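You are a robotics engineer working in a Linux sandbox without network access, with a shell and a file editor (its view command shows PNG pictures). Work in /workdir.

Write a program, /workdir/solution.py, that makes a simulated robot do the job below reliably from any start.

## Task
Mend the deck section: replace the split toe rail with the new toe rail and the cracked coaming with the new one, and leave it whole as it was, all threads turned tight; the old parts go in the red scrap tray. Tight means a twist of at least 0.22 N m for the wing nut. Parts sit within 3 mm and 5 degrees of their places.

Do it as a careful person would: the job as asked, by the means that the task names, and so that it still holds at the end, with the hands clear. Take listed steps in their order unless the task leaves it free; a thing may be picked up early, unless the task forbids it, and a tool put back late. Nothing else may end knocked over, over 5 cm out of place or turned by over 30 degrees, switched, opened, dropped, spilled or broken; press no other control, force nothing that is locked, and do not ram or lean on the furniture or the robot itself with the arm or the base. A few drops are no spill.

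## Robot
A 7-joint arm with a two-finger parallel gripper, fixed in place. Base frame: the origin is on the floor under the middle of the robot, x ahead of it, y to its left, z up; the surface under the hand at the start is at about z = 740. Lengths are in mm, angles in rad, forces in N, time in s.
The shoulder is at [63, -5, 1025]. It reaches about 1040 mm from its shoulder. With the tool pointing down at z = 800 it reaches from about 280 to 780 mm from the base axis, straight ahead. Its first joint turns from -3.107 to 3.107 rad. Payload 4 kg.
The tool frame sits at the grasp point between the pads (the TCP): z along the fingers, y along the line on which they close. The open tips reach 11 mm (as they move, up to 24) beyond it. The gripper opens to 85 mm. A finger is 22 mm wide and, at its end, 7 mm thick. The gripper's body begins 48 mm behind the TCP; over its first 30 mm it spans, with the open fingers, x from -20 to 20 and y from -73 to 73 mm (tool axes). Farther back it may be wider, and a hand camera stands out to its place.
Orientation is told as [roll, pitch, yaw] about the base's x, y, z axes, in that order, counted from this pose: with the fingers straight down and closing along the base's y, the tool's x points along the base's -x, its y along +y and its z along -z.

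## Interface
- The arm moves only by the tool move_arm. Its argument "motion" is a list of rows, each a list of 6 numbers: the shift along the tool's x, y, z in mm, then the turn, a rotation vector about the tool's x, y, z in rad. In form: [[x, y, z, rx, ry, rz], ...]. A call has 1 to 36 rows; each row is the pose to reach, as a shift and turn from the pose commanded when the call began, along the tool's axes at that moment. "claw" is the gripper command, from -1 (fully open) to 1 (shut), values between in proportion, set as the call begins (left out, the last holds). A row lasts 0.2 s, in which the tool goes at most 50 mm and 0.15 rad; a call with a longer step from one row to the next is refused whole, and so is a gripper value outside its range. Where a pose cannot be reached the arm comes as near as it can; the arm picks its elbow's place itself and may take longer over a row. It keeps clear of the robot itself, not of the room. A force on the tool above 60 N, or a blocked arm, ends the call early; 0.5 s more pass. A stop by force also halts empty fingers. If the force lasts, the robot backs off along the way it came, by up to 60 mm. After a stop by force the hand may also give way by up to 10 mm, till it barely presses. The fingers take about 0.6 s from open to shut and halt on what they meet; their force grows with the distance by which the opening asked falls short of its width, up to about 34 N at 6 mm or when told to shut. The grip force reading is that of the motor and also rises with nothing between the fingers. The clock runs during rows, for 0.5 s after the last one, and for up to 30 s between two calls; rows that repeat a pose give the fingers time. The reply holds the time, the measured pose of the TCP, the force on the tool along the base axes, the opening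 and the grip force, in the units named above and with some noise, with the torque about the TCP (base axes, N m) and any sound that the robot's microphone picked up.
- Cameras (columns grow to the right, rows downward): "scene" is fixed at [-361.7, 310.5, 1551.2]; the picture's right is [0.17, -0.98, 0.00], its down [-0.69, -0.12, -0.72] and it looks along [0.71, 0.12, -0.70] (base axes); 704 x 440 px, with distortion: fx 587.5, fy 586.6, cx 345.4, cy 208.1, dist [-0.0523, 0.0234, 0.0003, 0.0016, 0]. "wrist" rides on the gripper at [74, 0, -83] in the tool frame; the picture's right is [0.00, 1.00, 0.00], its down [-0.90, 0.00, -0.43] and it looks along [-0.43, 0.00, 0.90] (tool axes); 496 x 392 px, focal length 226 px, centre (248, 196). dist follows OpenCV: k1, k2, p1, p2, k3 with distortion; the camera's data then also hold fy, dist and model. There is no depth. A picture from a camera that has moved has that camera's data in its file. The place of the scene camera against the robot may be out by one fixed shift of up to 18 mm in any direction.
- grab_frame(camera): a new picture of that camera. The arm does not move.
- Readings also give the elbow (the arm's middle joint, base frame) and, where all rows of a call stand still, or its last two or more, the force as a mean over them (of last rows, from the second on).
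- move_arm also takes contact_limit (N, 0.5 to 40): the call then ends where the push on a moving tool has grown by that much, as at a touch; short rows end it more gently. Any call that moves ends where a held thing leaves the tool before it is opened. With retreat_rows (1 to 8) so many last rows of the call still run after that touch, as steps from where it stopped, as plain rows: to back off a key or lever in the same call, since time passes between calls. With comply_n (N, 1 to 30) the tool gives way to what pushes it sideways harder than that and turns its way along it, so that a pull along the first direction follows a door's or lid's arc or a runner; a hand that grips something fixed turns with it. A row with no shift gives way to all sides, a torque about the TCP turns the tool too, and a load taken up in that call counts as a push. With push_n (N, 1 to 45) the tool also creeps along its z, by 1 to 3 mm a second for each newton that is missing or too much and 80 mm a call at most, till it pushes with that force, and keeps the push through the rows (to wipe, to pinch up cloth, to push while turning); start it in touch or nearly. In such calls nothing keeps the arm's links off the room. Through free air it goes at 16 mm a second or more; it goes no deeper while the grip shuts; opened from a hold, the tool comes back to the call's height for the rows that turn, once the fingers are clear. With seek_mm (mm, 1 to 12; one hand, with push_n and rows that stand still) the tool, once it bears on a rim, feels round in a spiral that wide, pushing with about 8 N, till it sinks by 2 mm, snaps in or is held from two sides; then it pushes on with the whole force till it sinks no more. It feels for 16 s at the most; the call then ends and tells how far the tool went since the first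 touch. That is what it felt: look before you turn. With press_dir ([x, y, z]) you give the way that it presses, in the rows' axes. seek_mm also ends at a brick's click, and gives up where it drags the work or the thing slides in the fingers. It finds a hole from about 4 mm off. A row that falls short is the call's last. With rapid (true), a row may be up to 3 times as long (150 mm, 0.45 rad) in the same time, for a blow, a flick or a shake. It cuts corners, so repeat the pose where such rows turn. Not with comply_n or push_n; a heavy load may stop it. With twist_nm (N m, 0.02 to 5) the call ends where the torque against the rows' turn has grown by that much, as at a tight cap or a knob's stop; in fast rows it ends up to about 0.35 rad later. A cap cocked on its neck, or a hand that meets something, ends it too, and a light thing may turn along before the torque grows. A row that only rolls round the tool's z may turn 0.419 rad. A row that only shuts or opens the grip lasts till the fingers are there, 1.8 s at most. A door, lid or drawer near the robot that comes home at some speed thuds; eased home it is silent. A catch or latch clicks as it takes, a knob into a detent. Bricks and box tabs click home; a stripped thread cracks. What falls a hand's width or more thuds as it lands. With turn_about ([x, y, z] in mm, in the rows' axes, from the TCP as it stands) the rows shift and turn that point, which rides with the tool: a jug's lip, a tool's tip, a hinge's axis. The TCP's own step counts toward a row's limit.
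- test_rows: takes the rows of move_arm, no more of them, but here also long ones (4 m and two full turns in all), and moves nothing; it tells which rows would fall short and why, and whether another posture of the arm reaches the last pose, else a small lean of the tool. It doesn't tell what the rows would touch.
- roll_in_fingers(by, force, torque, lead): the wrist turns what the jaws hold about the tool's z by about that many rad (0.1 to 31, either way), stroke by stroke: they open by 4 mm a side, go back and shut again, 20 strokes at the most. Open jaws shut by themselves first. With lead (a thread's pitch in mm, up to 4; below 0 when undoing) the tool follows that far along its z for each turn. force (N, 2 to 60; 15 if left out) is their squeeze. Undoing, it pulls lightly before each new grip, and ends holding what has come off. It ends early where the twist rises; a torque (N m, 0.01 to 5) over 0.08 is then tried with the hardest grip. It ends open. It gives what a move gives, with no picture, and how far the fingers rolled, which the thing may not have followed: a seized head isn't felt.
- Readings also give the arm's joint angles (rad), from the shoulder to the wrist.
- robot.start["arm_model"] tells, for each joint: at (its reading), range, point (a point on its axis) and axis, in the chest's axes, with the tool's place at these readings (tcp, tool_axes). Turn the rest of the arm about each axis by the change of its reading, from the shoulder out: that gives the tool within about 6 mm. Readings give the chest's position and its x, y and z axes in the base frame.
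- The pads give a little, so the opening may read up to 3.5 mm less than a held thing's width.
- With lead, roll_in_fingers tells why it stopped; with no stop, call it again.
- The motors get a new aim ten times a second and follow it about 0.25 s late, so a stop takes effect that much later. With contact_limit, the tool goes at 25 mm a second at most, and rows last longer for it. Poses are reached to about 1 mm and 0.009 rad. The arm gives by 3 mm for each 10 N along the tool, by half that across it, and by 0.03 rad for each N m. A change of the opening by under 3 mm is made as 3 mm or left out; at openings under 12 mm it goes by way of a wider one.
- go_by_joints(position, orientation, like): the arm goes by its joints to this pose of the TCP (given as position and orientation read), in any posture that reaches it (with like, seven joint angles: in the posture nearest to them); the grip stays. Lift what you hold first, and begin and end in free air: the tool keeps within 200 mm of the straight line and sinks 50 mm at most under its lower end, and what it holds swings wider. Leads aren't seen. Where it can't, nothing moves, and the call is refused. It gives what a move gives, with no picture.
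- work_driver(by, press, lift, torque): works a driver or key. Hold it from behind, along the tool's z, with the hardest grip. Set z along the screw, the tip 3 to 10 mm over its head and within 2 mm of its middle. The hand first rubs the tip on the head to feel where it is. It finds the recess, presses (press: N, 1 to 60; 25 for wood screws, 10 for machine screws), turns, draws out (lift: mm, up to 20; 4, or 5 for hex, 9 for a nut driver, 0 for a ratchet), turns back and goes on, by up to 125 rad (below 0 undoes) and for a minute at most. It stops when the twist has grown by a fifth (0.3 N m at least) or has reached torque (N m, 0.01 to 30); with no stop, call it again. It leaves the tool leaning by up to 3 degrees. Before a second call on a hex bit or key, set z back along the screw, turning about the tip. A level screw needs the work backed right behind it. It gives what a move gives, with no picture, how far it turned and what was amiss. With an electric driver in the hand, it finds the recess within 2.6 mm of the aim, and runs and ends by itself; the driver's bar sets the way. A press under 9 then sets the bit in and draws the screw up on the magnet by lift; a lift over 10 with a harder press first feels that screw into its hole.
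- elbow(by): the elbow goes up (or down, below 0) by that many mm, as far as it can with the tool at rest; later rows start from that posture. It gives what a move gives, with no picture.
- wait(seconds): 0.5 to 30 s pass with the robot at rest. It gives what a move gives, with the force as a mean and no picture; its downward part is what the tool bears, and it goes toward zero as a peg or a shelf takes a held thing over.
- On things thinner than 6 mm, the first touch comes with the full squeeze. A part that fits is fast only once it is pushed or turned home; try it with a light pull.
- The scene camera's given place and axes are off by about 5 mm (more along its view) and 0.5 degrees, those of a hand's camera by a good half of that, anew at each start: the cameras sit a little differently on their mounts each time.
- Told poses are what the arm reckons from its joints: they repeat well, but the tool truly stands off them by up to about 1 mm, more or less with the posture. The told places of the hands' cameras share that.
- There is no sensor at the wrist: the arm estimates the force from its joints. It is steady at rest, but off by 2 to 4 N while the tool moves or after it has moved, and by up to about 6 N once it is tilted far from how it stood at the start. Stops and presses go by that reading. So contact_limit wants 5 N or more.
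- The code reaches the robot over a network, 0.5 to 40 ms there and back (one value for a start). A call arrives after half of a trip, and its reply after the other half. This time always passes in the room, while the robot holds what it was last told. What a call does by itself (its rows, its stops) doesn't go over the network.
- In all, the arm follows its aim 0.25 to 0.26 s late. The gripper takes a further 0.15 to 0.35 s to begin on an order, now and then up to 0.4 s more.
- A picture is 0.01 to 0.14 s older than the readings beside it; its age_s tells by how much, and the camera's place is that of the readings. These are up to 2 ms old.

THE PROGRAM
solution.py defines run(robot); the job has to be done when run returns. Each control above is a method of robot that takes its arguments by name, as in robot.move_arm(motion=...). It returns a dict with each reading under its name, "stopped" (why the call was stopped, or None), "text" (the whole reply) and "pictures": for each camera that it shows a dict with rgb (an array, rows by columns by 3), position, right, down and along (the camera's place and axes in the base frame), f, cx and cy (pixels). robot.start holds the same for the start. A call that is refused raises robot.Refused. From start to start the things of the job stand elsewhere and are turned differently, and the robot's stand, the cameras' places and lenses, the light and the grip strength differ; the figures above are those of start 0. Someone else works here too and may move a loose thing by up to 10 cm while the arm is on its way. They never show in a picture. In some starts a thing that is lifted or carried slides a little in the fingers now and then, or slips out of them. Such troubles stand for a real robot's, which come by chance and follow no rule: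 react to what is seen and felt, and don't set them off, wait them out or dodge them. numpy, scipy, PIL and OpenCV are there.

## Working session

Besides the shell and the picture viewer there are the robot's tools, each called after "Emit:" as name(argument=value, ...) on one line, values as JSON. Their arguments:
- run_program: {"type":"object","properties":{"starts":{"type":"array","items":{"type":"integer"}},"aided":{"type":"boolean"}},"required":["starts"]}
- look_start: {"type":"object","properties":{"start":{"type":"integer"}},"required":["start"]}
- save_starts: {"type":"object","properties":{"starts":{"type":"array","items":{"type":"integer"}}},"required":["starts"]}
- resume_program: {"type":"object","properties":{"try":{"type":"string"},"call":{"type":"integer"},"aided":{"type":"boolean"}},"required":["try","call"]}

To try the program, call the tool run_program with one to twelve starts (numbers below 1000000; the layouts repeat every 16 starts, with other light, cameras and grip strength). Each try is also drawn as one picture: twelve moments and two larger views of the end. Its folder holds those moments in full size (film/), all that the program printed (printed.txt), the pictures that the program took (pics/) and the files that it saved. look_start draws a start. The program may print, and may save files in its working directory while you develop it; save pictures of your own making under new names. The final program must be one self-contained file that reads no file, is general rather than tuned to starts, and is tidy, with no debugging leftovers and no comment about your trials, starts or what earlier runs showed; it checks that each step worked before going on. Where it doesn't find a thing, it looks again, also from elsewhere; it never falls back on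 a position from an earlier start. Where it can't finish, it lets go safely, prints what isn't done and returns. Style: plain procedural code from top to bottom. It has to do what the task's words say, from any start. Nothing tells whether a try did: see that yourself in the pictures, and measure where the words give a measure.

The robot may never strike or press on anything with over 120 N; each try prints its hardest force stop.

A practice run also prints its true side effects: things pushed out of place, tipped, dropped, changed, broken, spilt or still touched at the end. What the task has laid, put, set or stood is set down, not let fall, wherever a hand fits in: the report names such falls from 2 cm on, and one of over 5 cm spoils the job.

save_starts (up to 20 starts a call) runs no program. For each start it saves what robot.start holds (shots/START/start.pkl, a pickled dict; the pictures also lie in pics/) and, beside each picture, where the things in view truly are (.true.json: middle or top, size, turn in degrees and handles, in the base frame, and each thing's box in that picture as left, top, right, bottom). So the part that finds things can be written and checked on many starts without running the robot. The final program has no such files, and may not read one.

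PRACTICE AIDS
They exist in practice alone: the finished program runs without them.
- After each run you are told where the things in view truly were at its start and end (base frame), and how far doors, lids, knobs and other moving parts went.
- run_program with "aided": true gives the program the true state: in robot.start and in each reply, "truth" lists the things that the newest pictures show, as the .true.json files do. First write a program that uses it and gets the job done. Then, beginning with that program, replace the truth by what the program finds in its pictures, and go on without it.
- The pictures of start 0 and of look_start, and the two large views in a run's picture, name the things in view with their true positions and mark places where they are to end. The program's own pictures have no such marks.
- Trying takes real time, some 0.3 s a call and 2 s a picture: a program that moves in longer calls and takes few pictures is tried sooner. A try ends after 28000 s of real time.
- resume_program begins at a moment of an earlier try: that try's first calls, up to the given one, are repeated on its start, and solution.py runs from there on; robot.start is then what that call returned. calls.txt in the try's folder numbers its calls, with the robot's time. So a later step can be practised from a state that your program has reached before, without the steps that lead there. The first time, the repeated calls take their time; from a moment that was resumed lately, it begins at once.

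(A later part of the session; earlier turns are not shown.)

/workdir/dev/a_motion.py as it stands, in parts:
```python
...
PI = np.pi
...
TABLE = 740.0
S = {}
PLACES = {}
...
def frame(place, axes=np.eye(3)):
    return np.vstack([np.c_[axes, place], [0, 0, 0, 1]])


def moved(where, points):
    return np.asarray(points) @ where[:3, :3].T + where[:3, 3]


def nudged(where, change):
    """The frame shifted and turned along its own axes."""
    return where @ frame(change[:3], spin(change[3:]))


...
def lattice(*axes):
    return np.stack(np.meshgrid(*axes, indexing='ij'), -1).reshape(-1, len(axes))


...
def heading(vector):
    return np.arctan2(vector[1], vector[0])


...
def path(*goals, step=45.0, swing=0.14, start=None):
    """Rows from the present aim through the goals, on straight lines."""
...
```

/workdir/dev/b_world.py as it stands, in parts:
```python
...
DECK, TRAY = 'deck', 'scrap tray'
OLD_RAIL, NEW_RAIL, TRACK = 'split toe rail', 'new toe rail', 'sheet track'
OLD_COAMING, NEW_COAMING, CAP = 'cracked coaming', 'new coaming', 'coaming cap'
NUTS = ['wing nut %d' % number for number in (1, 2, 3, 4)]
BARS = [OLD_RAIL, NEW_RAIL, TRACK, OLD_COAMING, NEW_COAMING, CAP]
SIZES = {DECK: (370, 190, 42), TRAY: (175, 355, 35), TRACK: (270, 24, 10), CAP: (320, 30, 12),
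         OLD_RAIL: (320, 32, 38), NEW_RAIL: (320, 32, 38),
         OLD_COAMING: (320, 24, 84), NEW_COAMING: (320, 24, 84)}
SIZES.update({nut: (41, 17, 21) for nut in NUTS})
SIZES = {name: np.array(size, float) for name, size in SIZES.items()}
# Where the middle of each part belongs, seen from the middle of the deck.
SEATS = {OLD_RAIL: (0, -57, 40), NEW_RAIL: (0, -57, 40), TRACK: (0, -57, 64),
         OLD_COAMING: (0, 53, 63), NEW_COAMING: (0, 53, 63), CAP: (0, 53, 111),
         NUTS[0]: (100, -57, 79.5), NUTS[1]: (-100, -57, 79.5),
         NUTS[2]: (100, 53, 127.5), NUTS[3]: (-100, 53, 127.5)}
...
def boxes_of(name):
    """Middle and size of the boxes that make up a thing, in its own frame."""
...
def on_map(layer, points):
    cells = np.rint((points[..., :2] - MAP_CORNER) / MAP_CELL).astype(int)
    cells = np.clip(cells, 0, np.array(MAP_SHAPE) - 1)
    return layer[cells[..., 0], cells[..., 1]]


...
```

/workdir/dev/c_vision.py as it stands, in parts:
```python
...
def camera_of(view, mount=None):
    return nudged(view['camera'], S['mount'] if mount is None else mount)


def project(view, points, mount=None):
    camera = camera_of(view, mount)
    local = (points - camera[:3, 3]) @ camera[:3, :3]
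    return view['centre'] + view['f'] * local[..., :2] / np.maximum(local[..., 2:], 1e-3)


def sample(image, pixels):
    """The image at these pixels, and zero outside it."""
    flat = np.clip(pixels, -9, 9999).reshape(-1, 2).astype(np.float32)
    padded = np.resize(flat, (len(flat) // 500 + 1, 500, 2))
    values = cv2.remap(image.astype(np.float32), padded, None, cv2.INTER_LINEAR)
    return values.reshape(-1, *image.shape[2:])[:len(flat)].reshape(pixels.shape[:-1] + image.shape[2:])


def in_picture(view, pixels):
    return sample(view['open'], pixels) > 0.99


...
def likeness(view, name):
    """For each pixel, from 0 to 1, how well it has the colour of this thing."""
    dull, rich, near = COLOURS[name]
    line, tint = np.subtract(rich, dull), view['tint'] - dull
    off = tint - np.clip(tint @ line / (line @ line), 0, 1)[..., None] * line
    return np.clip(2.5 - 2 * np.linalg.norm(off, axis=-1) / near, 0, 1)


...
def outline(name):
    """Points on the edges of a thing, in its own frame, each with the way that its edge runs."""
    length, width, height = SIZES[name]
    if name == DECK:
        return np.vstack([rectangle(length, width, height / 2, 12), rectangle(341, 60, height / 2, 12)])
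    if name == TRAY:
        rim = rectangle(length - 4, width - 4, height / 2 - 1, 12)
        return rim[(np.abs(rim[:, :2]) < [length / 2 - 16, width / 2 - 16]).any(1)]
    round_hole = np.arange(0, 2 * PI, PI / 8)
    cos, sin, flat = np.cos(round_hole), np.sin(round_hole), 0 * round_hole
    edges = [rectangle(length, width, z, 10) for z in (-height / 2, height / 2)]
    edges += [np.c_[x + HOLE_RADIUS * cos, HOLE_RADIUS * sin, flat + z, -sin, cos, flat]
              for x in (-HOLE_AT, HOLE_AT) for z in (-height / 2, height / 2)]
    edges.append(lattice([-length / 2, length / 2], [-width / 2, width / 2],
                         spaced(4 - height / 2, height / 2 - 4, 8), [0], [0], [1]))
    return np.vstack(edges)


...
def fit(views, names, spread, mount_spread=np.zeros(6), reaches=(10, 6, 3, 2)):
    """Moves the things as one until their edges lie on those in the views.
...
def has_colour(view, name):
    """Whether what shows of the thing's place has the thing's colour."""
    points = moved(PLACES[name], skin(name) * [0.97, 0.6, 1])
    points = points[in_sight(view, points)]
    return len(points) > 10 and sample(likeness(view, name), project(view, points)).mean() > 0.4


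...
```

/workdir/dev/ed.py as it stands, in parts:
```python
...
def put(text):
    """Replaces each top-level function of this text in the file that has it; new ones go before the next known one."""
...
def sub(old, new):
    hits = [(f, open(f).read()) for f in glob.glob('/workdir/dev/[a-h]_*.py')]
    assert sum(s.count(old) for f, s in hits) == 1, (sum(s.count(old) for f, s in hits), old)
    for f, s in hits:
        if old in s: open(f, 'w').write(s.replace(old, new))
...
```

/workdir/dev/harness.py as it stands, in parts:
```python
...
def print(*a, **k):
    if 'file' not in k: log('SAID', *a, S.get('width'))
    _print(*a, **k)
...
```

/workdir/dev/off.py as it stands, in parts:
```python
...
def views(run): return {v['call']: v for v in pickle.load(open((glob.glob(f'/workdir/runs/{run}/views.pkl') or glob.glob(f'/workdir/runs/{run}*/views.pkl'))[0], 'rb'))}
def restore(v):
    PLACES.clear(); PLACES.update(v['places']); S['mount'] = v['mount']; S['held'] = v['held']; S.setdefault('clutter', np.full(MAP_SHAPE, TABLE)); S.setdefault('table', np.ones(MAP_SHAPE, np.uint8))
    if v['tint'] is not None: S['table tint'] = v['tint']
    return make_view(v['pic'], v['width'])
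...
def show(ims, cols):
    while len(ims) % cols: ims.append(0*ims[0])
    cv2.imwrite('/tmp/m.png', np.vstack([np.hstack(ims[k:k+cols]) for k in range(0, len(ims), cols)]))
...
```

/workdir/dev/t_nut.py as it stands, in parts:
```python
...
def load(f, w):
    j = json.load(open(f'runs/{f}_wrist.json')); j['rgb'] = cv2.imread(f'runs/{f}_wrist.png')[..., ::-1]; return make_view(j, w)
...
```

```bash
cd /workdir; cat dev/f_job.py dev/harness.py dev/build.py dev/off.py dev/ed.py dev/lg.py; cat /tmp/x3.py
```

```text
# ---------------------------------------------------------------- the job

def on_stud(nut):
    return np.abs(PLACES[nut] - seat(nut))[:3, 3].max() < THREAD + 2 and upright(PLACES[nut])


def on_table(name):
    return moved(PLACES[name], skin(name))[:, 2].max() < TABLE + SIZES[name][2] + 8


def in_tray(name):
    points = moved(np.linalg.inv(PLACES[TRAY]) @ PLACES[name], skin(name))
    return (np.abs(points[:, :2]) < SIZES[TRAY][:2] / 2).all() and points[:, 2].min() < 0


def seated(name):
    ends = lattice([-HOLE_AT, HOLE_AT], [0], [0])
    return np.abs(moved(PLACES[name], ends) - moved(facing(seat(name), PLACES[name]), ends)).max() < 4.5


def fetch(name, targets, second_best=()):
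    """Finds the thing and picks it up for one of the targets, first moving it to where that can be done."""
    for _ in range(6):
        if name not in S['screwed']:
            locate(name)
        if name in NUTS and on_stud(name):
            unscrew(name)
            return targets[0]
        grips = grasps(name) if name in BARS or upright(PLACES[name]) else []
        plan = plan_grasp(name, grips, targets) or plan_grasp(name, grips, second_best)
        if plan:
            return pick_up(name, plan)
        if name in NUTS:
            shift_nut(name)
            continue
        plan = plan_grasp(name, grips, both_ways(free_spots(name, PLACES[DECK][:3, 3], 6)))
        if plan:
            set_down(pick_up(name, plan))
        else:
            drag(name)
    raise Trouble('the %s does not come to lie where it can be gripped' % name)


def take_off_nut(nut):
    if nut not in S['screwed']:
        locate(nut)
    if not on_table(nut):
        strip = TRACK if nut in NUTS[:2] else CAP
        kept = free_spots(strip, seat(strip)[:3, 3], 1)
        fetch(nut, both_ways(free_spots(nut, seat(nut)[:3, 3], 4, *kept)))
        park(seat(nut)[:3, 3], *kept)
        locate(nut)
    if not on_table(nut):
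        raise Trouble('the %s is not on the table' % nut)


def take_off_strip(name):
    locate(name)
    if not on_table(name):
        set_down(fetch(name, both_ways(free_spots(name, seat(name)[:3, 3], 4))))
        locate(name)
    if not on_table(name):
        raise Trouble('the %s is not on the table' % name)


def scrap(name):
    locate(TRAY)
    locate(name)
    if not in_tray(name) or (name not in S['rested'] and plan_grasp(name, grasps(name), tray_spots(name))):
        target = fetch(name, tray_spots(name))
        within = np.linalg.inv(PLACES[TRAY]) @ target
        carry_to(target)
        if not recognise(S['view'], TRAY):
            locate(TRAY)
        set_down(PLACES[TRAY] @ within)
        locate(name)
    if not in_tray(name):
        raise Trouble('the %s is not in the tray' % name)


def fit_bar(name):
    targets = both_ways([seat(name)])
    onto_studs(fetch(name, targets[:1], targets[1:]) if name in (TRACK, CAP) else fetch(name, targets))
    locate(name)
    if not seated(name):
        raise Trouble('the %s is not on its seat' % name)


def fit_nut_on(nut):
    targets = both_ways([seat(nut)])
    fetch(nut, targets)
    start_thread(nut, max(targets, key=lambda target: pose_at(target @ S['grasp'])[5]))
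    tighten(nut)


def steps():
    """The steps of the job in their order, each with the thing it deals with and the words for it."""
    for old, new, strip, nuts in ((OLD_RAIL, NEW_RAIL, TRACK, NUTS[:2]), (OLD_COAMING, NEW_COAMING, CAP, NUTS[2:])):
        yield from [(take_off_nut, nut, 'take off the %s') for nut in nuts]
        yield take_off_strip, strip, 'take off the %s'
        yield scrap, old, 'put the %s in the tray'
        yield fit_bar, new, 'fit the %s'
        yield fit_bar, strip, 'put the %s back'
        yield from [(fit_nut_on, nut, 'screw the %s on tight') for nut in nuts]
    yield scrap, OLD_RAIL, 'see that the %s is still in the tray'
    yield scrap, OLD_COAMING, 'see that the %s is still in the tray'


def back_off():
    """Frees the hand after a step went wrong; what it still holds is set down first."""
    if S['held']:
        park(S['aim'][:3])
    set_opening(max(TURNING_GAP, min(85, S['width'] + 10)))
    go(drawn_in(backed(S['aim'], 50)))


def give_up():
    """Lowers what the hand may still hold until it stands, lets go of it and draws back."""
    if S['held']:
        lower(S['aim'][2] - TABLE, 8, step=5)
        let_go()
    back_off()


def attempt(action, *things, tries=6):
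    """Runs the action, backing off and starting it anew after each trouble; tells whether it came through."""
    for count in range(tries):
        try:
            if count:
                back_off()
            action(*things)
            return True
        except (Trouble, S['robot'].Refused) as trouble:
            print('Trouble: %s.' % trouble)
    return False


def begin(robot):
    start = robot.start
    PLACES.clear()
    S.clear()
    S.update(robot=robot, held=None, screwed=set(NUTS), fallen=set(), doubted=set(), rested={}, felt={},
             mount=np.zeros(6), clutter=np.full(MAP_SHAPE, TABLE), table=np.zeros(MAP_SHAPE, np.uint8),
             aim=pose_of(np.array(start['position'], float), axes_of([0, 0, 0, *start['orientation']])))
    take_readings(start)


def run(robot):
    begin(robot)
    left = list(steps())
    if attempt(survey, tries=2):
        while left and attempt(*left[0][:2]):
            del left[0]
    if left:
        attempt(give_up, tries=1)
    attempt(travel, high_pose(0.6, 0.3), tries=2)
    for _, name, words in left:
        print('Not done: %s.' % (words % name))
    if not left:
        print('The deck section is mended.')

import pickle, time, traceback, functools, os
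np.set_printoptions(precision=1, suppress=True, linewidth=220)
DEV = dict(calls=0, truth={}, depth=0, t=0, views=[])
def log(*a):
    if 'f' not in DEV: DEV['f'] = open('log.txt', 'w')
    print(f"{DEV['calls']:4d} {DEV['t']:6.0f} " + ' ' * DEV['depth'], *a, file=DEV['f'], flush=True)
class Spy:
    def __init__(self, robot): self.r = robot; self.start = robot.start; self.Refused = robot.Refused
    def __getattr__(self, k):
        def call(**kw):
            DEV['calls'] += 1
            r = getattr(self.r, k)(**kw); DEV['t'] = r.get('t', DEV['t']); DEV['reply'] = r
            if 'truth' in r: DEV['truth'] = r['truth']
            DEV.setdefault('arm', []).append((DEV['calls'], k, r.get('t'), r.get('position'), r.get('orientation'), r.get('joint angles'), r.get('elbow'), r.get('force'), r.get('gripper_width')))
            if k == 'grab_frame': DEV['pic'] = r['pictures']['wrist']
            extra = [l for l in r['text'].split('\n') if any(w in l for w in ('sound', 'short', 'thud', 'crack', 'click'))]
            if r['stopped'] and 'as much' not in r['stopped'] or extra: log('!', k, (r['stopped'] or '')[:70], r['position'], 'w', r['gripper_width'], [e[:110] for e in extra])
            return r
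        return call
def truth_error(name):
    if name not in PLACES: return 'gone'
    key = 'wing nut' if name in NUTS else 'red scrap tray' if name == TRAY else name
    ts = [t for t in DEV['truth'] if t['name'] == key and 'centre' in t]
    F = PLACES[name]
    own = np.linalg.inv(PLACES[DECK]) @ F if DECK in PLACES else F
    s = f"at {own[:3,3]} yaw {np.degrees(heading(own[:,0])):.0f} up {F[2,2]:.2f}"
    if not ts: return s
    t = min(ts, key=lambda t: np.linalg.norm(F[:3,3] - t['centre']))
    return s + f" err {F[:3,:3].T @ (F[:3,3] - t['centre'])} {np.degrees(wrap(heading(F[:,0]) - np.radians(t['yaw']), PI)):.1f} tilt {t['tilt']}"
def traced(fn, show=None, enter=False):
    f = globals()[fn]
    @functools.wraps(f)
    def g(*a, **k):
        names = [x for x in a if isinstance(x, str)] + [x[0] for x in a if isinstance(x, list) and x and isinstance(x[0], str)] or [S.get('held')]
        if enter: log('>', fn, names[0])
        DEV['depth'] += enter; t0 = time.process_time()
        try: r = f(*a, **k)
        finally: DEV['depth'] -= enter
        if show: log(fn, names[0], show(r, names[0]), f'[{time.process_time() - t0:.1f}s]' if time.process_time() - t0 > 3 else '')
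        return r
    globals()[fn] = g
_make_view = make_view
def make_view(picture, opening):
    DEV['views'].append(dict(call=DEV['calls'], pic=picture, width=opening, truth=DEV['truth'], places=dict(PLACES), mount=S['mount'], tint=S.get('table tint'), held=S.get('held')))
    return _make_view(picture, opening)
for fn in ('fit', 'fit_nut'): traced(fn, lambda r, n: f"q {r:.2f} {truth_error(n)}")
traced('plan_grasp', lambda r, n: r and f"shift {r[0][:3,3]} lean {pose_at(PLACES[n] @ r[0])[4]:.2f} open {r[2]} twist {wrist_twist(pose_at(PLACES[n] @ r[0])):.1f} {wrist_twist(pose_at(r[3] @ r[0])):.1f} endlean {pose_at(r[3] @ r[0])[4]:.2f}")
traced('lower', lambda r, n: f"short {r:.1f} w {S['width']} {'touch' if S['stopped'] else ''} " + (truth_error(n) if n else ''))
traced('align_deck', lambda r, n: f"{S['felt'][n]} {PLACES[DECK][:2,3]} {np.degrees(heading(PLACES[DECK][:,0])):.2f}")
traced('tighten', lambda r, n: truth_error(n))
traced('free_spots', lambda r, n: f"{len(r)} {r and (np.linalg.inv(PLACES[DECK]) @ r[0])[:2,3]}")
traced('find_deck', lambda r, n: f"{S['mount'][:3]} {np.degrees(S['mount'][3:])} {truth_error(CAP)}")
_send = send
def send(poses, *a, **k):
    r = _send(poses, *a, **k)
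    if S['stopped'] == 'out of reach': log('NOTE fell short', poses[-1], S['now'], np.array(S['joints']), DEV['reply']['force'])
    return r
_sink = sink_onto
def sink_onto(*a):
    c = DEV['calls']; r = _sink(*a)
    if DEV['calls'] - c > 2: log('NOTE probes', (DEV['calls'] - c + 1) // 3, r, S['held'])
    return r
for fn in TRACE: traced(fn, enter=True)
_do_step = attempt
def attempt(step, *names, **k):
    if k: return _do_step(step, *names, **k)
    name = names[0]
    DEV['step'] = DEV.get('step', -1) + 1
    if DEV['step'] < DEV.get('skip', 0): return True
    if DEV['step'] >= STOP_AT: raise SystemExit
    pickle.dump((DEV['calls'], {k: v for k, v in S.items() if k not in ('robot',)}, dict(PLACES)), open(f"step{DEV['step']:02d}.pkl", 'wb'))
    log('=== STEP', DEV['step'], step.__name__, name)
    return _do_step(step, name)
_print = print
def print(*a, **k):
    if 'file' not in k: log('SAID', *a, S.get('width'))
    _print(*a, **k)
_run, _begin = run, begin
def run(robot):
    global survey, begin
    if RESUME:
        DEV['calls'], s, p = pickle.load(open(f'/workdir/runs/{RESUME[0]}/step{RESUME[1]:02d}.pkl', 'rb')); DEV['skip'] = RESUME[1]
        def begin(r): _begin(r); aim, now = S['aim'], S['now']; S.update(s); PLACES.update(p)
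        def survey(): pass
    try: _run(Spy(robot))
    except SystemExit: pass
    except Exception: log(traceback.format_exc()); print('CRASH', traceback.format_exc()[-100:])
    finally:
        pickle.dump(DEV.get('arm'), open('arm.pkl', 'wb'))
        if KEEP: pickle.dump(DEV['views'], open('views.pkl', 'wb'))
"""build.py [final] [resume=RUN:STEP] [stop=N] [extra=file]"""
import sys, glob, pickle
o = dict(a.split('=') if '=' in a else (a, 1) for a in sys.argv[1:])
src = ''.join(open(f).read() for f in sorted(glob.glob('/workdir/dev/[a-h]_*.py')))
if 'final' not in o:
    r = o.get('resume'); r = r and (r.split(':')[0], int(r.split(':')[1]))
    if r: print('call', pickle.load(open(f'/workdir/runs/{r[0]}/step{r[1]:02d}.pkl', 'rb'))[0])
    src += f"\nRESUME = {r!r}\nSTOP_AT = {o.get('stop', 99)}\nKEEP = True\nTRACE = ['pick_up', 'onto_studs', 'start_thread', 'set_down', 'back_off', 'search', 'shift_nut', 'drag', 'wipe', 'unscrew']\n" + open('/workdir/dev/harness.py').read()
    if 'extra' in o: src += open(o['extra']).read()
open('/workdir/solution.py', 'w').write(src)
compile(src, 'solution.py', 'exec')
import pickle, time, sys, glob
for f in sorted(glob.glob('/workdir/dev/[a-h]_*.py')): exec(open(f).read())
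np.set_printoptions(precision=2, suppress=True, linewidth=200)
def views(run): return {v['call']: v for v in pickle.load(open((glob.glob(f'/workdir/runs/{run}/views.pkl') or glob.glob(f'/workdir/runs/{run}*/views.pkl'))[0], 'rb'))}
def restore(v):
    PLACES.clear(); PLACES.update(v['places']); S['mount'] = v['mount']; S['held'] = v['held']; S.setdefault('clutter', np.full(MAP_SHAPE, TABLE)); S.setdefault('table', np.ones(MAP_SHAPE, np.uint8))
    if v['tint'] is not None: S['table tint'] = v['tint']
    return make_view(v['pic'], v['width'])
def draw(v, view, names, z=2):
    im = cv2.resize(np.ascontiguousarray(v['pic']['rgb'][..., ::-1]), None, fx=z, fy=z, interpolation=cv2.INTER_CUBIC)
    for n in names:
        P = moved(PLACES[n], np.vstack(nut_pieces()) if n in NUTS else outline(n)[:, :3])
        if n not in NUTS: P = P[in_sight(view, P)]
        for x, y in (project(view, P) if len(P) else []): cv2.circle(im, (int(round(z*x+z/2-.5)), int(round(z*y+z/2-.5))), 1, (0,255,0), -1)
    cv2.putText(im, str(v['call']), (4,14), 0, .5, (0,255,255), 1)
    return im
def show(ims, cols):
    while len(ims) % cols: ims.append(0*ims[0])
    cv2.imwrite('/tmp/m.png', np.vstack([np.hstack(ims[k:k+cols]) for k in range(0, len(ims), cols)]))
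def true_frame(v, name):
    key = 'wing nut' if name in NUTS else 'red scrap tray' if name == TRAY else name
    t = min([t for t in v['truth'] if t['name'] == key and 'centre' in t], key=lambda t: np.linalg.norm(PLACES[name][:3,3] - t['centre']))
    return frame(t['centre'], turned(np.radians(t['yaw'])))
def state(run, step):
    c, s, p = pickle.load(open(glob.glob(f'/workdir/runs/{run}*/step{step:02d}.pkl')[0], 'rb')); S.update(s); PLACES.clear(); PLACES.update(p)
def own(F): return np.linalg.inv(PLACES[DECK]) @ F
import re, glob
def put(text):
    """Replaces each top-level function of this text in the file that has it; new ones go before the next known one."""
    parts = re.split(r'\n\n\n(?=def )', text.strip('\n'))
    pending = ''
    for p in parts:
        name = re.match(r'def (\w+)', p).group(1)
        for f in sorted(glob.glob('/workdir/dev/[a-h]_*.py')):
            s = open(f).read()
            m = re.search(r'^def %s\(.*?(?=\n\n\n|\n*\Z)' % name, s, flags=re.S | re.M)
            if m:
                open(f, 'w').write(s[:m.start()] + pending + p + s[m.end():]); pending = ''; break
        else: pending += p + '\n\n\n'
    assert not pending, pending[:60]
def sub(old, new):
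    hits = [(f, open(f).read()) for f in glob.glob('/workdir/dev/[a-h]_*.py')]
    assert sum(s.count(old) for f, s in hits) == 1, (sum(s.count(old) for f, s in hits), old)
    for f, s in hits:
        if old in s: open(f, 'w').write(s.replace(old, new))
def drop(name):
    for f in glob.glob('/workdir/dev/[a-h]_*.py'):
        s = open(f).read(); open(f, 'w').write(re.sub(r'^def %s\(.*?\n\n\n' % name, '', s, count=1, flags=re.S | re.M))
"""lg.py RUN [from to] : a terse view of a run's log"""
import sys, glob, re
for d in sorted(glob.glob(f'/workdir/runs/{sys.argv[1]}*')):
    L = open(d + '/log.txt').read().split('\n'); print('##', d.split('/')[-1], L[-2][:12])
    if len(sys.argv) > 2:
        for l in L:
            m = re.match(r'\s*(\d+) ', l)
            if l and (m and int(sys.argv[2]) <= int(m.group(1)) <= int(sys.argv[3])): print(re.sub(r' +', ' ', l)[:190])
        continue
    step = ''; seen = {}
    for l in L:
        if not re.match(r'\s*\d+ |\S', l) or 'torque grew' in l or 'it sank' in l: continue
        if '=== STEP' in l: step = l.split('STEP')[1].split()[0]; continue
        q = re.search(r' q ([\d.]+)', l); e = re.search(r'err \[([^\]]*)\]', l)
        big = e and max(abs(float(x)) for x in e.group(1).split()[:2]) > (6 if 'tray' in l else 3.5)
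        if (any(k in l for k in ('SAID', 'shift_nut', 'drag', ' ! ', 'feel_for', 'Error', 'Lost', 'search', 's]', 'NOTE')) or big or (q and float(q.group(1)) < .6 and ' deck ' not in l)):
            c = l.split()[0]; seen[c] = seen.get(c, 0) + 1
            if seen[c] < 4 or ' q ' not in l: print('s' + step, re.sub(r' +', ' ', l)[:170])
    print('tight:', [re.search(r'yaw (-?\d+).*', l).group(1) for l in L if ' tighten ' in l and 'yaw' in l], 'steps', step)

def steps():
    for n in NUTS: yield take_off_nut, n, '%s'
    for n in (TRACK, OLD_RAIL, NEW_RAIL, CAP, OLD_COAMING, NEW_COAMING): yield drop_bar, n, '%s'
class Dropped(Exception): pass
def drop_bar(name):
    global go
    if name in DEV.setdefault('done', set()): return
    rng = np.random.default_rng(int(abs(PLACES[TRAY][0,3]*1000)) + BARS.index(name))
    T = (tray_spots(name) if name in (OLD_RAIL, OLD_COAMING) else both_ways([seat(name)]) if name in (NEW_RAIL, NEW_COAMING) else [])
    T = T or both_ways(free_spots(name, seat(name)[:3,3], 4))
    DEV['done'].add(name)
    target = fetch(name, T)
    _go = go
    def go(*goals, step=45.0, **k):
        rows = path(*goals, step=step); n = max(1, int(len(rows) * rng.uniform(0.1, 0.95)))
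        send(rows[:n]); S['held'] = None; S['fallen'].add(name)
        send((rows[n:] + [rows[-1]] * 2)[:2], opening=S['width'] + 8); raise Dropped
    try: carry_to(target)
    except Dropped: pass
    finally: go = _go
    back_off(); last = PLACES[name]
    DEV['views'].append(dict(call=-DEV['calls'], drop=name, last=last))
    next(search_views(last))
    t = [t for t in DEV['truth'] if t['name'] == name]
    log('NOTE drop', name, (np.linalg.inv(PLACES[DECK]) @ last)[:3,3], '->', t and (moved(np.linalg.inv(PLACES[DECK]), t[0]['centre']), round(np.degrees(wrap(np.radians(t[0]['yaw']) - heading(last[:,0]), PI))), t[0]['tilt'], t[0].get('foot_top_z')))
    S['fallen'].discard(name)
    if t:
        DEV['views'].append(dict(call=-DEV['calls'], drop=name, truth=t[0]))
        PLACES[name] = frame(t[0]['centre'], turned(np.radians(t[0]['yaw'])))
        if t[0].get('foot_top_z'): PLACES[name][2,3] = t[0]['foot_top_z'][1] - SIZES[name][2]/2
```

```bash
cd /workdir; cat > /tmp/cases.py <<'E'
exec(open('/workdir/dev/off.py').read())
import os
def cases():
    if os.path.exists('/tmp/cases.pkl'): return pickle.load(open('/tmp/cases.pkl','rb'))
    out=[]
    for d in sorted(glob.glob('/workdir/runs/030_*')):
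        V=pickle.load(open(d+'/views.pkl','rb'))
        for i,v in enumerate(V):
            if 'last' in v:
                t=V[i+4]['truth'] if i+4<len(V) and 'drop' in V[i+4] and 'truth' in V[i+4] else None
                out.append(dict(run=d[-2:],name=v['drop'],last=v['last'],views=V[i+1:i+4],truth=t))
    pickle.dump(out,open('/tmp/cases.pkl','wb')); return out
C=cases()
E
cat > /tmp/t.py <<'E'
exec(open('/tmp/cases.py').read())
for i,c in enumerate(C):
    t=c['truth']; print(i,c['run'],c['name'],t and (t['tilt'],t.get('foot_top_z'),np.round(np.array(t['centre'])-c['last'][:3,3])))
ims=[c['views'][0]['pic']['rgb'][:330,:,::-1] for c in C]
ims=[cv2.putText(cv2.resize(np.ascontiguousarray(im),None,fx=.62,fy=.62,interpolation=cv2.INTER_AREA),str(i),(4,16),0,.6,(0,255,255),2) for i,im in enumerate(ims)]
show(ims,5)
E
python /tmp/t.py
```

```text
0 32 sheet track (90, [740.0, 764.0], array([  -1.,  -10., -108.]))
1 32 split toe rail (87, [744.0, 834.0], array([ 103.,  -63., -145.]))
2 32 new toe rail (0, [782.0, 820.0], array([  16.,  -36., -118.]))
3 32 coaming cap (9, [760.0, 777.0], array([  16.,   14., -119.]))
4 32 cracked coaming (90, [740.0, 764.0], array([  60.,   59., -141.]))
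5 32 new coaming (88, [744.0, 814.0], array([  62.,   90., -171.]))
6 35 sheet track (0, [740.0, 750.0], array([ -2.,  -0., -76.]))
7 35 split toe rail (0, [744.0, 782.0], array([  6.,  -0., -68.]))
8 35 new toe rail (0, [740.0, 778.0], array([  0.,  -5., -71.]))
9 39 sheet track (0, [740.0, 750.0], array([ -52.,  -50., -135.]))
10 39 split toe rail (81, [744.0, 817.0], array([ 126., -117., -139.]))
11 39 new toe rail (90, [782.0, 814.0], array([  54., -104., -124.]))
12 41 sheet track (0, [740.0, 750.0], array([-10., -11., -90.]))
13 41 split toe rail (82, [744.0, 821.0], array([  22.,  -94., -113.]))
14 41 new toe rail (90, [782.0, 814.0], array([ -40.,  -25., -135.]))
15 41 coaming cap (3, [814.0, 843.0], array([-23.,   9., -51.]))
16 41 cracked coaming (23, [812.0, 914.0], array([-35.,  -0., -58.]))
17 41 new coaming (90, [740.0, 764.0], array([ 102.,   47., -238.]))
18 44 sheet track (0, [740.0, 750.0], array([  46.,   38., -170.]))
19 44 split toe rail (0, [782.0, 820.0], array([  29.,  -11., -122.]))
20 44 new toe rail (90, [782.0, 814.0], array([ -20.,  -29., -135.]))
21 44 coaming cap (180, [740.0, 752.0], array([ 42.,  33., -87.]))
22 44 cracked coaming (40, [742.0, 916.0], array([  35.,   14., -136.]))
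23 44 new coaming (0, [740.0, 824.0], array([  7., -12., -47.]))
24 47 sheet track (0, [740.0, 750.0], array([  1.,   2., -54.]))
25 47 split toe rail (90, [744.0, 776.0], array([  47., -129., -174.]))
```

View /tmp/m.png

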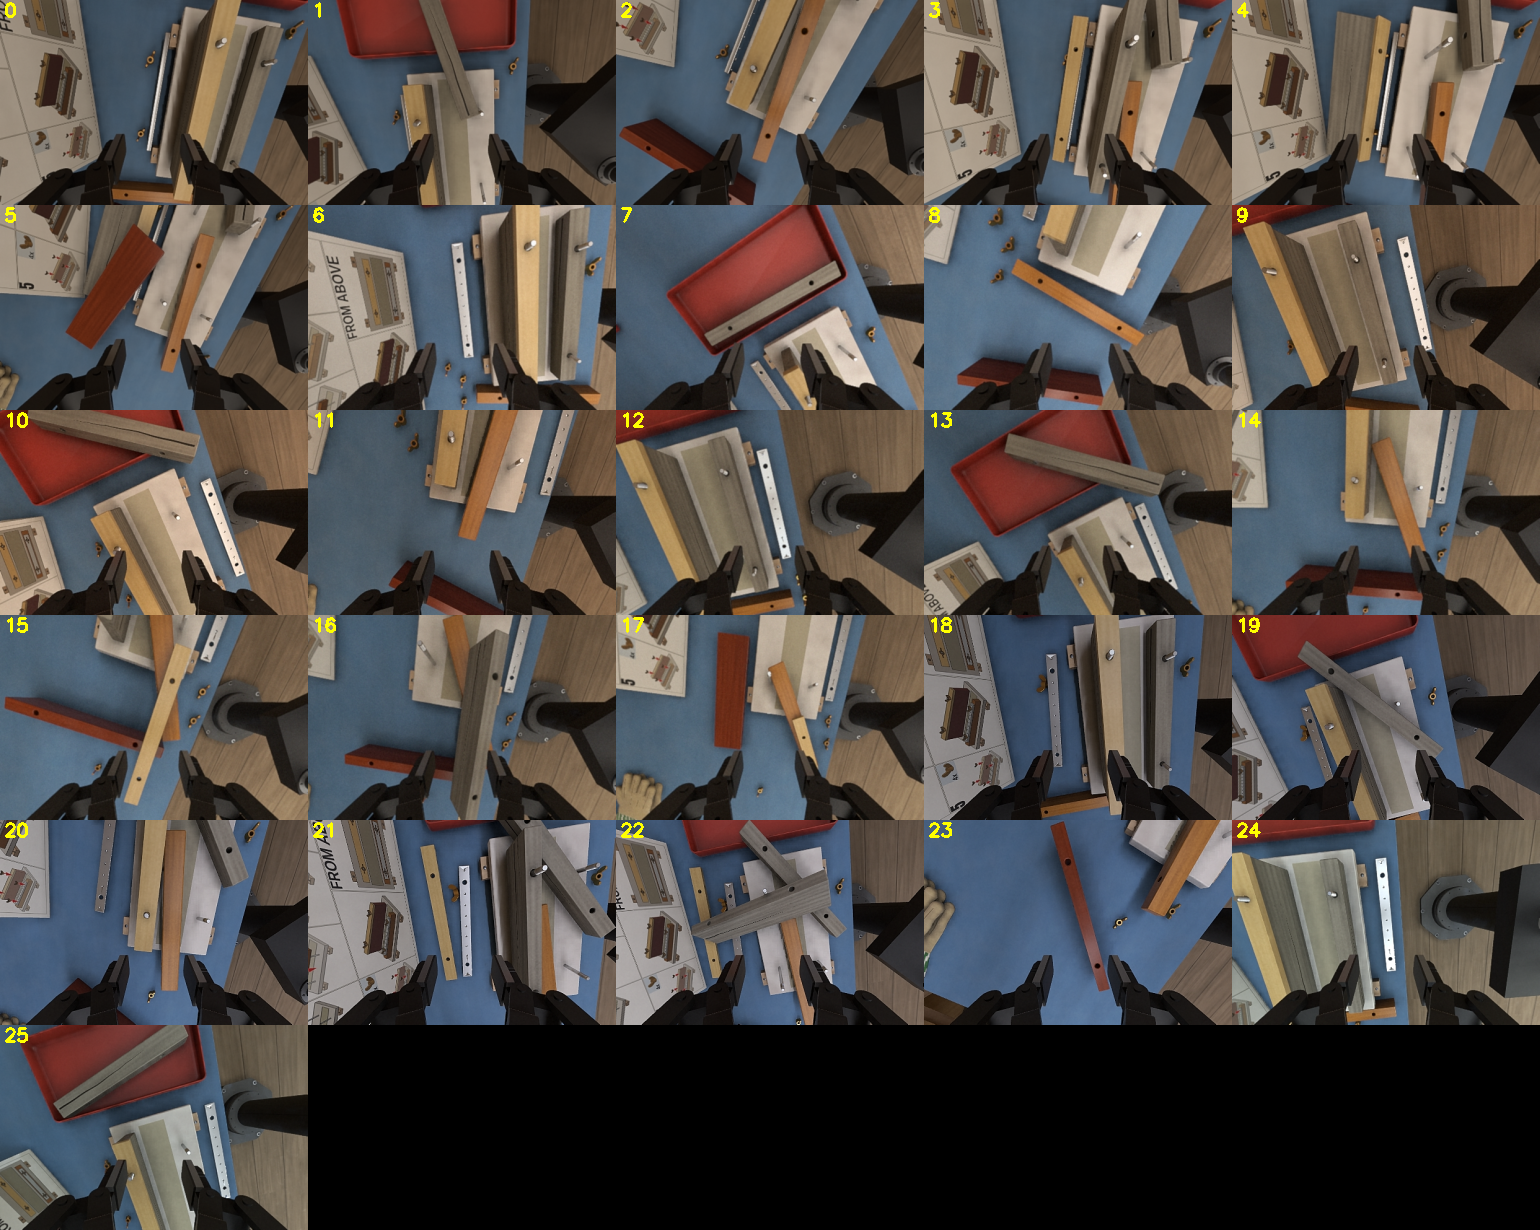

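```bash
cd /workdir; cp -r dev dev_bak2; cat > /tmp/e.py <<'E'
import sys; sys.path.insert(0,'/workdir/dev')
from ed import *
sub('''SIZES = {DECK: (370, 190, 42), TRAY: (175, 355, 35), TRACK: (270, 24, 10), CAP: (320, 30, 12),
         OLD_RAIL: (320, 32, 38), NEW_RAIL: (320, 32, 38),
         OLD_COAMING: (320, 24, 84), NEW_COAMING: (320, 24, 84)}
SIZES.update({nut: (41, 17, 21) for nut in NUTS})
SIZES = {name: np.array(size, float) for name, size in SIZES.items()}
''','''SHAPES = {DECK: (370, 190, 42), TRAY: (175, 355, 35), TRACK: (270, 24, 10), CAP: (320, 30, 12),
          OLD_RAIL: (320, 32, 38), NEW_RAIL: (320, 32, 38),
          OLD_COAMING: (320, 24, 84), NEW_COAMING: (320, 24, 84), **dict.fromkeys(NUTS, (41, 17, 21))}
# Length, width and height of each thing as it lies now.
SIZES = {name: np.array(shape, float) for name, shape in SHAPES.items()}
''')
put('''def lay(name, sideways):
    """Takes the bar to lie on its side from now on, or to stand; the z of its frame points up in both cases."""
    SIZES[name] = np.array(SHAPES[name], float)[[0, 2, 1] if sideways else [0, 1, 2]]


def on_side(name):
    return SIZES[name][1] != SHAPES[name][1]


def seat(name):
    return PLACES[DECK] @ frame(SEATS[name])
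''')
sub('''    length, width, height = SIZES[name]
    if name == DECK:
        return np.vstack([rect''','''    length, width, height = SHAPES[name]
    if name == DECK:
        return np.vstack([rect''')
sub("    return np.vstack(edges)\n","    return np.vstack(edges)[:, [0, 2, 1, 3, 5, 4]] if on_side(name) else np.vstack(edges)\n")
E
python /tmp/e.py
cat > /tmp/tum.py <<'E'
exec(open('/tmp/cases.py').read())
def load(c):
    for n in BARS: lay(n, False)
    vs=[restore(v) for v in c['views']]
    S['table']=state_table(c['run'])
    # earlier dropped bars: use what this finder found for them
    for k,d in enumerate(C):
        if d is c: break
        if d['run']==c['run'] and k in FOUND: lay(d['name'],FOUND[k][1]); PLACES[d['name']]=FOUND[k][0]
    PLACES.pop(c['name'],None)
    return vs
def state_table(run): return pickle.load(open(glob.glob(f'/workdir/runs/030_start{run}/step01.pkl')[0],'rb'))[1]['table']
FOUND=pickle.load(open('/tmp/found.pkl','rb')) if os.path.exists('/tmp/found.pkl') else {}
def report(c,F):
    t=c['truth']; e=F[:3,:3].T@(F[:3,3]-t['centre']); z=F[:3,1] if on_side(c['name']) else F[:3,2]
    return f"err {e} tilt {np.degrees(np.arccos(abs(z[2]))):.0f}/{t['tilt']}"
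E
cat > /tmp/t.py <<'E'
exec(open('/tmp/tum.py').read())
ims=[]
for i in (1,9,10,13,16,19,22,25):
    c=C[i]; vs=load(c); v=vs[0]
    for n in (c['name'],TRACK) if c['name']!=TRACK else (TRACK,CAP):
        ims.append(cv2.resize(np.uint8(255*likeness(v,n)[:330]),None,fx=.6,fy=.6,interpolation=cv2.INTER_AREA))
show(ims,4)
E
python /tmp/t.py
```

```text
(no output)
```

View /tmp/m.png

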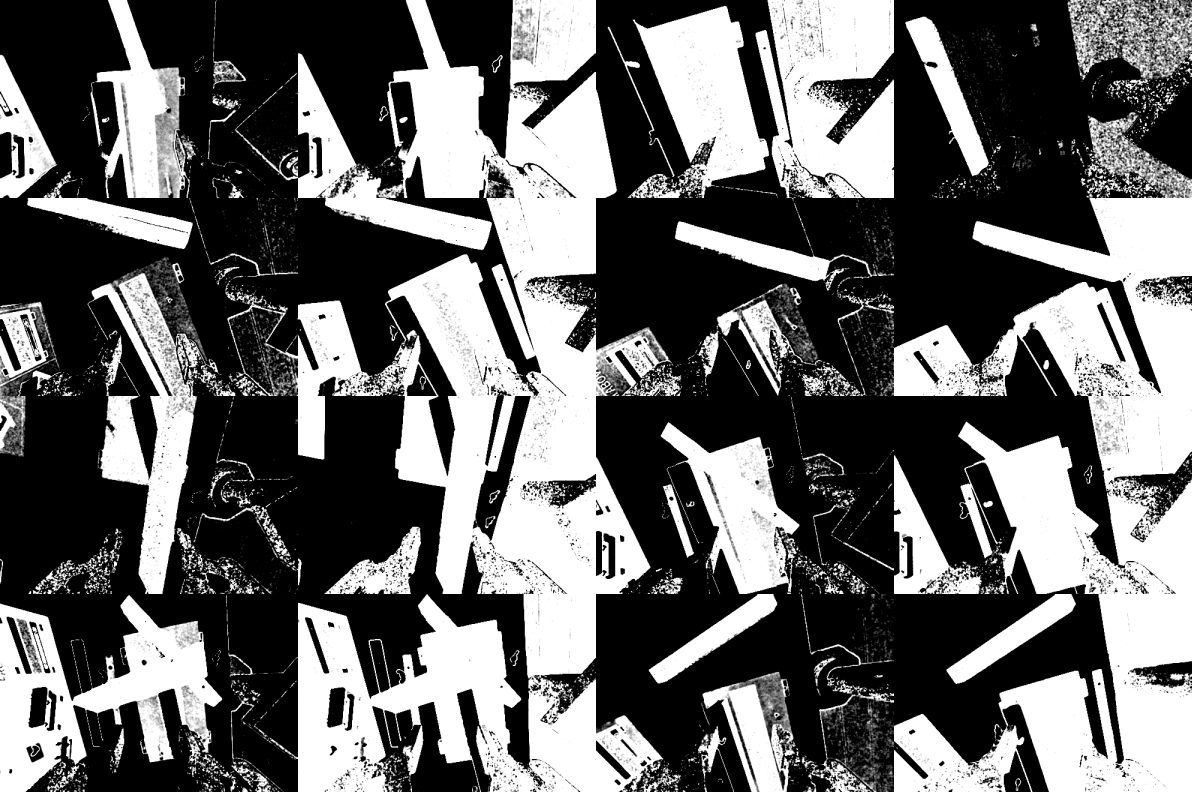

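```bash
cd /workdir; cat > /tmp/new.py <<'E'
def box_edges(size, middle=(0, 0, 0)):
    """The twelve edges of a box as pairs of points, the four lengthwise ones first."""
    corners = middle + lattice(*[(-h, h) for h in np.array(size) / 2])
    return corners[[(i, i + bit) for bit in (4, 2, 1) for i in range(8) if not i & bit]]


def covered(view, edges, lines, slack):
    """For each of these edges in space and each line in the view, the length of the line that lies on the edge."""
    first, last = np.moveaxis(project(view, edges).astype(np.float32), -2, 0)
    length = np.linalg.norm(last - first, axis=-1, keepdims=True) + 1e-6
    along = (last - first) / length
    on, off = ([way @ ends.T - (way * first).sum(-1, keepdims=True) for ends in (lines[:, 0], lines[:, 1])]
               for way in (along, along[..., ::-1] * np.float32([1, -1])))
    return (np.abs(on[1].clip(0, length) - on[0].clip(0, length))
            * np.maximum(0, 1 - (off[0] ** 2 + off[1] ** 2) / (2 * slack ** 2)))


def strange_lines(view, name):
    """The longest straight lines in the view that border on the thing's colour and are no edge of a known thing."""
    found = [cv2.createLineSegmentDetector().detect(np.uint8(16 * view['image'][..., i]))[0] for i in (0, 2)]
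    lines = np.vstack([np.zeros((0, 2, 2), np.float32)] + [part.reshape(-1, 2, 2) for part in found if part is not None])
    run = lines[:, 1] - lines[:, 0]
    length = np.linalg.norm(run, axis=1)
    points = lines[:, :1] + np.linspace(0.1, 0.9, 7)[:, None] * run[:, None]
    aside = 3 * (run[:, ::-1] * [1, -1] / length[:, None])[:, None]
    colour = np.maximum(*[sample(likeness(view, name) * view['open'], points + side * aside).mean(1) for side in (-1, 1)])
    known = np.vstack([moved(PLACES[other], box_edges(size, middle))
                       for other in set(PLACES) - {name} for middle, size in boxes_of(other)])
    length *= (colour > 0.5) & in_picture(view, points).all(1) & (covered(view, known, lines, 3).max(0) < 0.5 * length)
    return lines[[index for index in np.argsort(-length)[:40] if length[index] > 18]]


def guesses_along(view, lines, name, chance, count=12000):
    """Random middles and axes for the bar, each with an upper edge on one of these lines."""
    camera, length = camera_of(view), np.linalg.norm(lines[:, 1] - lines[:, 0], axis=1).astype(float)
    ends = lines[chance.choice(len(lines), count, p=length ** 2 / (length ** 2).sum())]
    ways = np.dstack([(ends - view['centre']) / view['f'], np.ones((count, 2))]) @ camera[:3, :3].T
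    leaning = chance.random(count) < 0.5
    heights = (TABLE + chance.triangular(5, 10, 190, (count, 1))
               + (leaning * chance.normal(0, 20, count))[:, None] * [-1, 1])
    ends = camera[:3, 3] + ways * ((heights - camera[2, 3]) / np.minimum(ways[..., 2], -0.1))[..., None]
    run = ends[:, 1] - ends[:, 0]
    span = np.linalg.norm(run, axis=1)
    roll = chance.integers(2, size=count) * PI / 2 + leaning * chance.normal(0, 0.25, count)
    axes = Rotation.from_euler('xyz', np.c_[roll, -np.arcsin(run[:, 2] / span), heading(run.T)])
    half, rising = np.array(SHAPES[name]) / 2, axes.as_matrix()[:, 2, 1:]
    flat = np.abs(rising) < np.abs(rising).max(1, keepdims=True)
    sides = np.where(flat, chance.choice([-1, 1], (count, 1)), np.sign(rising))
    within = np.c_[chance.uniform(-1, 1, count) * np.maximum(half[0] - span / 2, 0), sides * half[1:]]
    return ends.mean(1) - axes.apply(within), axes


def tumbled_places(views, name, count=6):
    """Frames in any attitude where the bar's edges would lie on the most lines that nothing else accounts for."""
    seen = [(view, lines) for view in views for lines in [strange_lines(view, name)] if len(lines)]
    if not seen:
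        return []
    chance, edges, places = np.random.default_rng(0), box_edges(SHAPES[name]), []

    def score(middles, axes, slack):
        points = middles[:, None, None] + np.einsum('nij,ekj->neki', axes.as_matrix(), edges)
        lowest = points[..., 2].min((1, 2))
        return (sum(np.sqrt(covered(view, points, lines, slack).max(1).sum(1)) for view, lines in seen)
                * (lowest > TABLE - 8) * on_map(S['table'], middles))

    middles, axes = zip(*[guesses_along(view, lines, name, chance) for view, lines in seen])
    middles, axes = np.vstack(middles), Rotation.concatenate(axes)
    scores = score(middles, axes, 5)
    while len(places) < count and scores.max() > 0:
        middle, turn = middles[scores.argmax()], axes[int(scores.argmax())]
        scores[(np.abs(turn.inv().apply(middles - middle)) < [60, 12, 12]).all(1) & ((turn.inv() * axes).magnitude() < 0.3)] = 0
        for size in 0.8 ** np.arange(10):
            trials = size * [12, 3, 3, 0.2, 0.03, 0.03] * chance.standard_normal((100, 6)) * np.sign(np.arange(100))[:, None]
            near, turns = middle + turn.apply(trials[:, :3]), turn * Rotation.from_rotvec(trials[:, 3:])
            best = int(score(near, turns, 1.5 + 3 * size).argmax())
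            middle, turn = near[best], turns[best]
        places.append(frame(middle, turn.as_matrix()))
    return places


def place_as_it_lies(name, where):
    """Puts the bar at this frame, turned by quarter turns about its length until its z points up."""
    quarters = round(np.arctan2(where[2, 1], where[2, 2]) / (PI / 2))
    lay(name, quarters % 2)
    PLACES[name] = nudged(where, [0, 0, 0, -quarters * PI / 2, 0, 0])
E
sed -i 's/size \* \[12, 3, 3, 0.2, 0.03, 0.03\]/size * np.array([12, 3, 3, 0.2, 0.03, 0.03])/' /tmp/new.py
cat > /tmp/t.py <<'E'
exec(open('/tmp/tum.py').read()); exec(open('/tmp/new.py').read())
ims=[]
for i in map(int,sys.argv[1:]) if len(sys.argv)>1 else range(len(C)):
    c=C[i]; vs=load(c); name=c['name']; t0=time.time()
    P=tumbled_places(vs,name); t1=time.time(); R=[]
    for k,p in enumerate(P):
        for q4 in (0,1):
            place_as_it_lies(name,nudged(p,[0,0,0,q4*PI/2,0,0]))
            q=fit(vs,[name],[10,4,4,.1,.03,.03],reaches=(8,5,3,2))*any(has_colour(v,name) for v in vs)
            R.append((q,k,q4,PLACES[name],on_side(name)))
    R.sort(key=lambda r:-r[0]); q,k,q4,F,s=R[0]; lay(name,s); PLACES[name]=F; FOUND[i]=(F,s)
    other=max([r[0] for r in R if r[4]!=s or np.linalg.norm(r[3][:3,3]-F[:3,3])>6]+[0])
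    print(i,name[:12],f'q {q:.2f} next {other:.2f} rank {k},{q4}',report(c,F),f'{t1-t0:.0f}s {time.time()-t1:.0f}s',flush=True)
pickle.dump(FOUND,open('/tmp/found.pkl','wb'))
E
OMP_NUM_THREADS=1 timeout 570 python /tmp/t.py
```

```text
0 sheet track q 0.62 next 0.42 rank 5,1 err [ -2.18 -19.14   8.06] tilt 58/90 2s 0s
1 split toe ra q 0.61 next 0.48 rank 2,1 err [ 1.54  0.44 30.19] tilt 89/87 1s 0s
2 new toe rail q 0.97 next 0.62 rank 0,1 err [0.07 1.06 0.36] tilt 2/0 1s 0s
3 coaming cap q 0.95 next 0.40 rank 3,0 err [-0.4  -0.06 -0.39] tilt 9/9 1s 1s
4 cracked coam q 0.48 next 0.44 rank 1,0 err [-85.49 152.52  34.45] tilt 85/90 2s 1s
5 new coaming q 0.94 next 0.53 rank 0,0 err [ 0.67  1.4  -3.79] tilt 89/88 1s 1s
6 sheet track q 0.86 next 0.38 rank 4,0 err [-0.1   0.59  3.86] tilt 2/0 2s 1s
7 split toe ra q 1.00 next 0.65 rank 2,0 err [ 0.3  -0.92  0.24] tilt 0/0 1s 1s
8 new toe rail q 0.99 next 0.48 rank 0,0 err [ 0.27  0.51 -0.84] tilt 0/0 1s 0s
9 sheet track q 0.77 next 0.47 rank 5,0 err [-0.54  1.5  11.41] tilt 15/0 2s 0s
10 split toe ra q 0.38 next 0.38 rank 4,1 err [31.06 -6.55 18.82] tilt 83/81 2s 0s
11 new toe rail q 0.98 next 0.80 rank 5,1 err [-2.04  1.29  1.99] tilt 82/90 1s 0s
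12 sheet track q 0.55 next 0.38 rank 2,0 err [ 3.92 -0.4  12.46] tilt 3/0 2s 0s
13 split toe ra q 0.86 next 0.46 rank 4,0 err [-2.04 -1.82 -1.8 ] tilt 82/82 2s 1s
14 new toe rail q 0.98 next 0.83 rank 1,1 err [-1.21  2.75 -1.17] tilt 82/90 1s 0s
15 coaming cap q 0.99 next 0.65 rank 4,0 err [ 0.71  0.26 -0.25] tilt 4/3 1s 0s
16 cracked coam q 0.58 next 0.42 rank 0,0 err [-2.5   3.38 -5.48] tilt 23/23 1s 0s
17 new coaming q 0.97 next 0.26 rank 2,0 err [-1.8  -0.94 -4.25] tilt 81/90 1s 1s
18 sheet track q 0.60 next 0.56 rank 3,1 err [ 111.29 -163.96   24.94] tilt 17/0 2s 1s
19 split toe ra q 0.99 next 0.64 rank 3,0 err [-0.57 -0.03 -1.41] tilt 1/0 2s 0s
20 new toe rail q 0.93 next 0.73 rank 2,0 err [-2.43  1.1  -1.33] tilt 87/90 1s 0s
21 coaming cap q 1.00 next 0.43 rank 0,0 err [1.32 1.27 1.15] tilt 6/180 2s 1s
22 cracked coam q 0.66 next 0.64 rank 2,0 err [ 225.02  -81.3  -226.55] tilt 88/40 2s 1s
23 new coaming q 0.96 next 0.66 rank 3,0 err [ 1.54 -1.35 -0.41] tilt 2/0 1s 0s
24 sheet track q 1.00 next 0.56 rank 0,0 err [-0.78  1.29  0.3 ] tilt 1/0 2s 0s
25 split toe ra q 0.96 next 0.52 rank 3,0 err [-0.61 -0.98 -1.49] tilt 89/90 1s 1s
```

```bash
cd /workdir; cat > /tmp/d.py <<'E'
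exec(open('/tmp/tum.py').read()); exec(open('/tmp/new.py').read())
ims=[]
for i in map(int,sys.argv[1:]):
    c=C[i]; vs=load(c); name=c['name']
    for v,view in zip(c['views'],vs):
        im=np.ascontiguousarray(v['pic']['rgb'][:335,:,::-1])
        for l in strange_lines(view,name): cv2.line(im,*[tuple(map(int,np.rint(p))) for p in l],(0,255,0),1)
        lay(name,FOUND[i][1])
        for e in project(view,moved(FOUND[i][0],box_edges(SIZES[name]))): cv2.line(im,*[tuple(map(int,np.rint(p))) for p in e],(255,0,255),1)
        cv2.circle(im,tuple(map(int,project(view,np.array(c['truth']['centre'])))),4,(0,0,255),2)
        cv2.putText(im,str(i),(4,16),0,.6,(0,255,255),2); ims.append(im)
show(ims,3)
E
python /tmp/d.py 1 9 10 18
```

```text
(no output)
```

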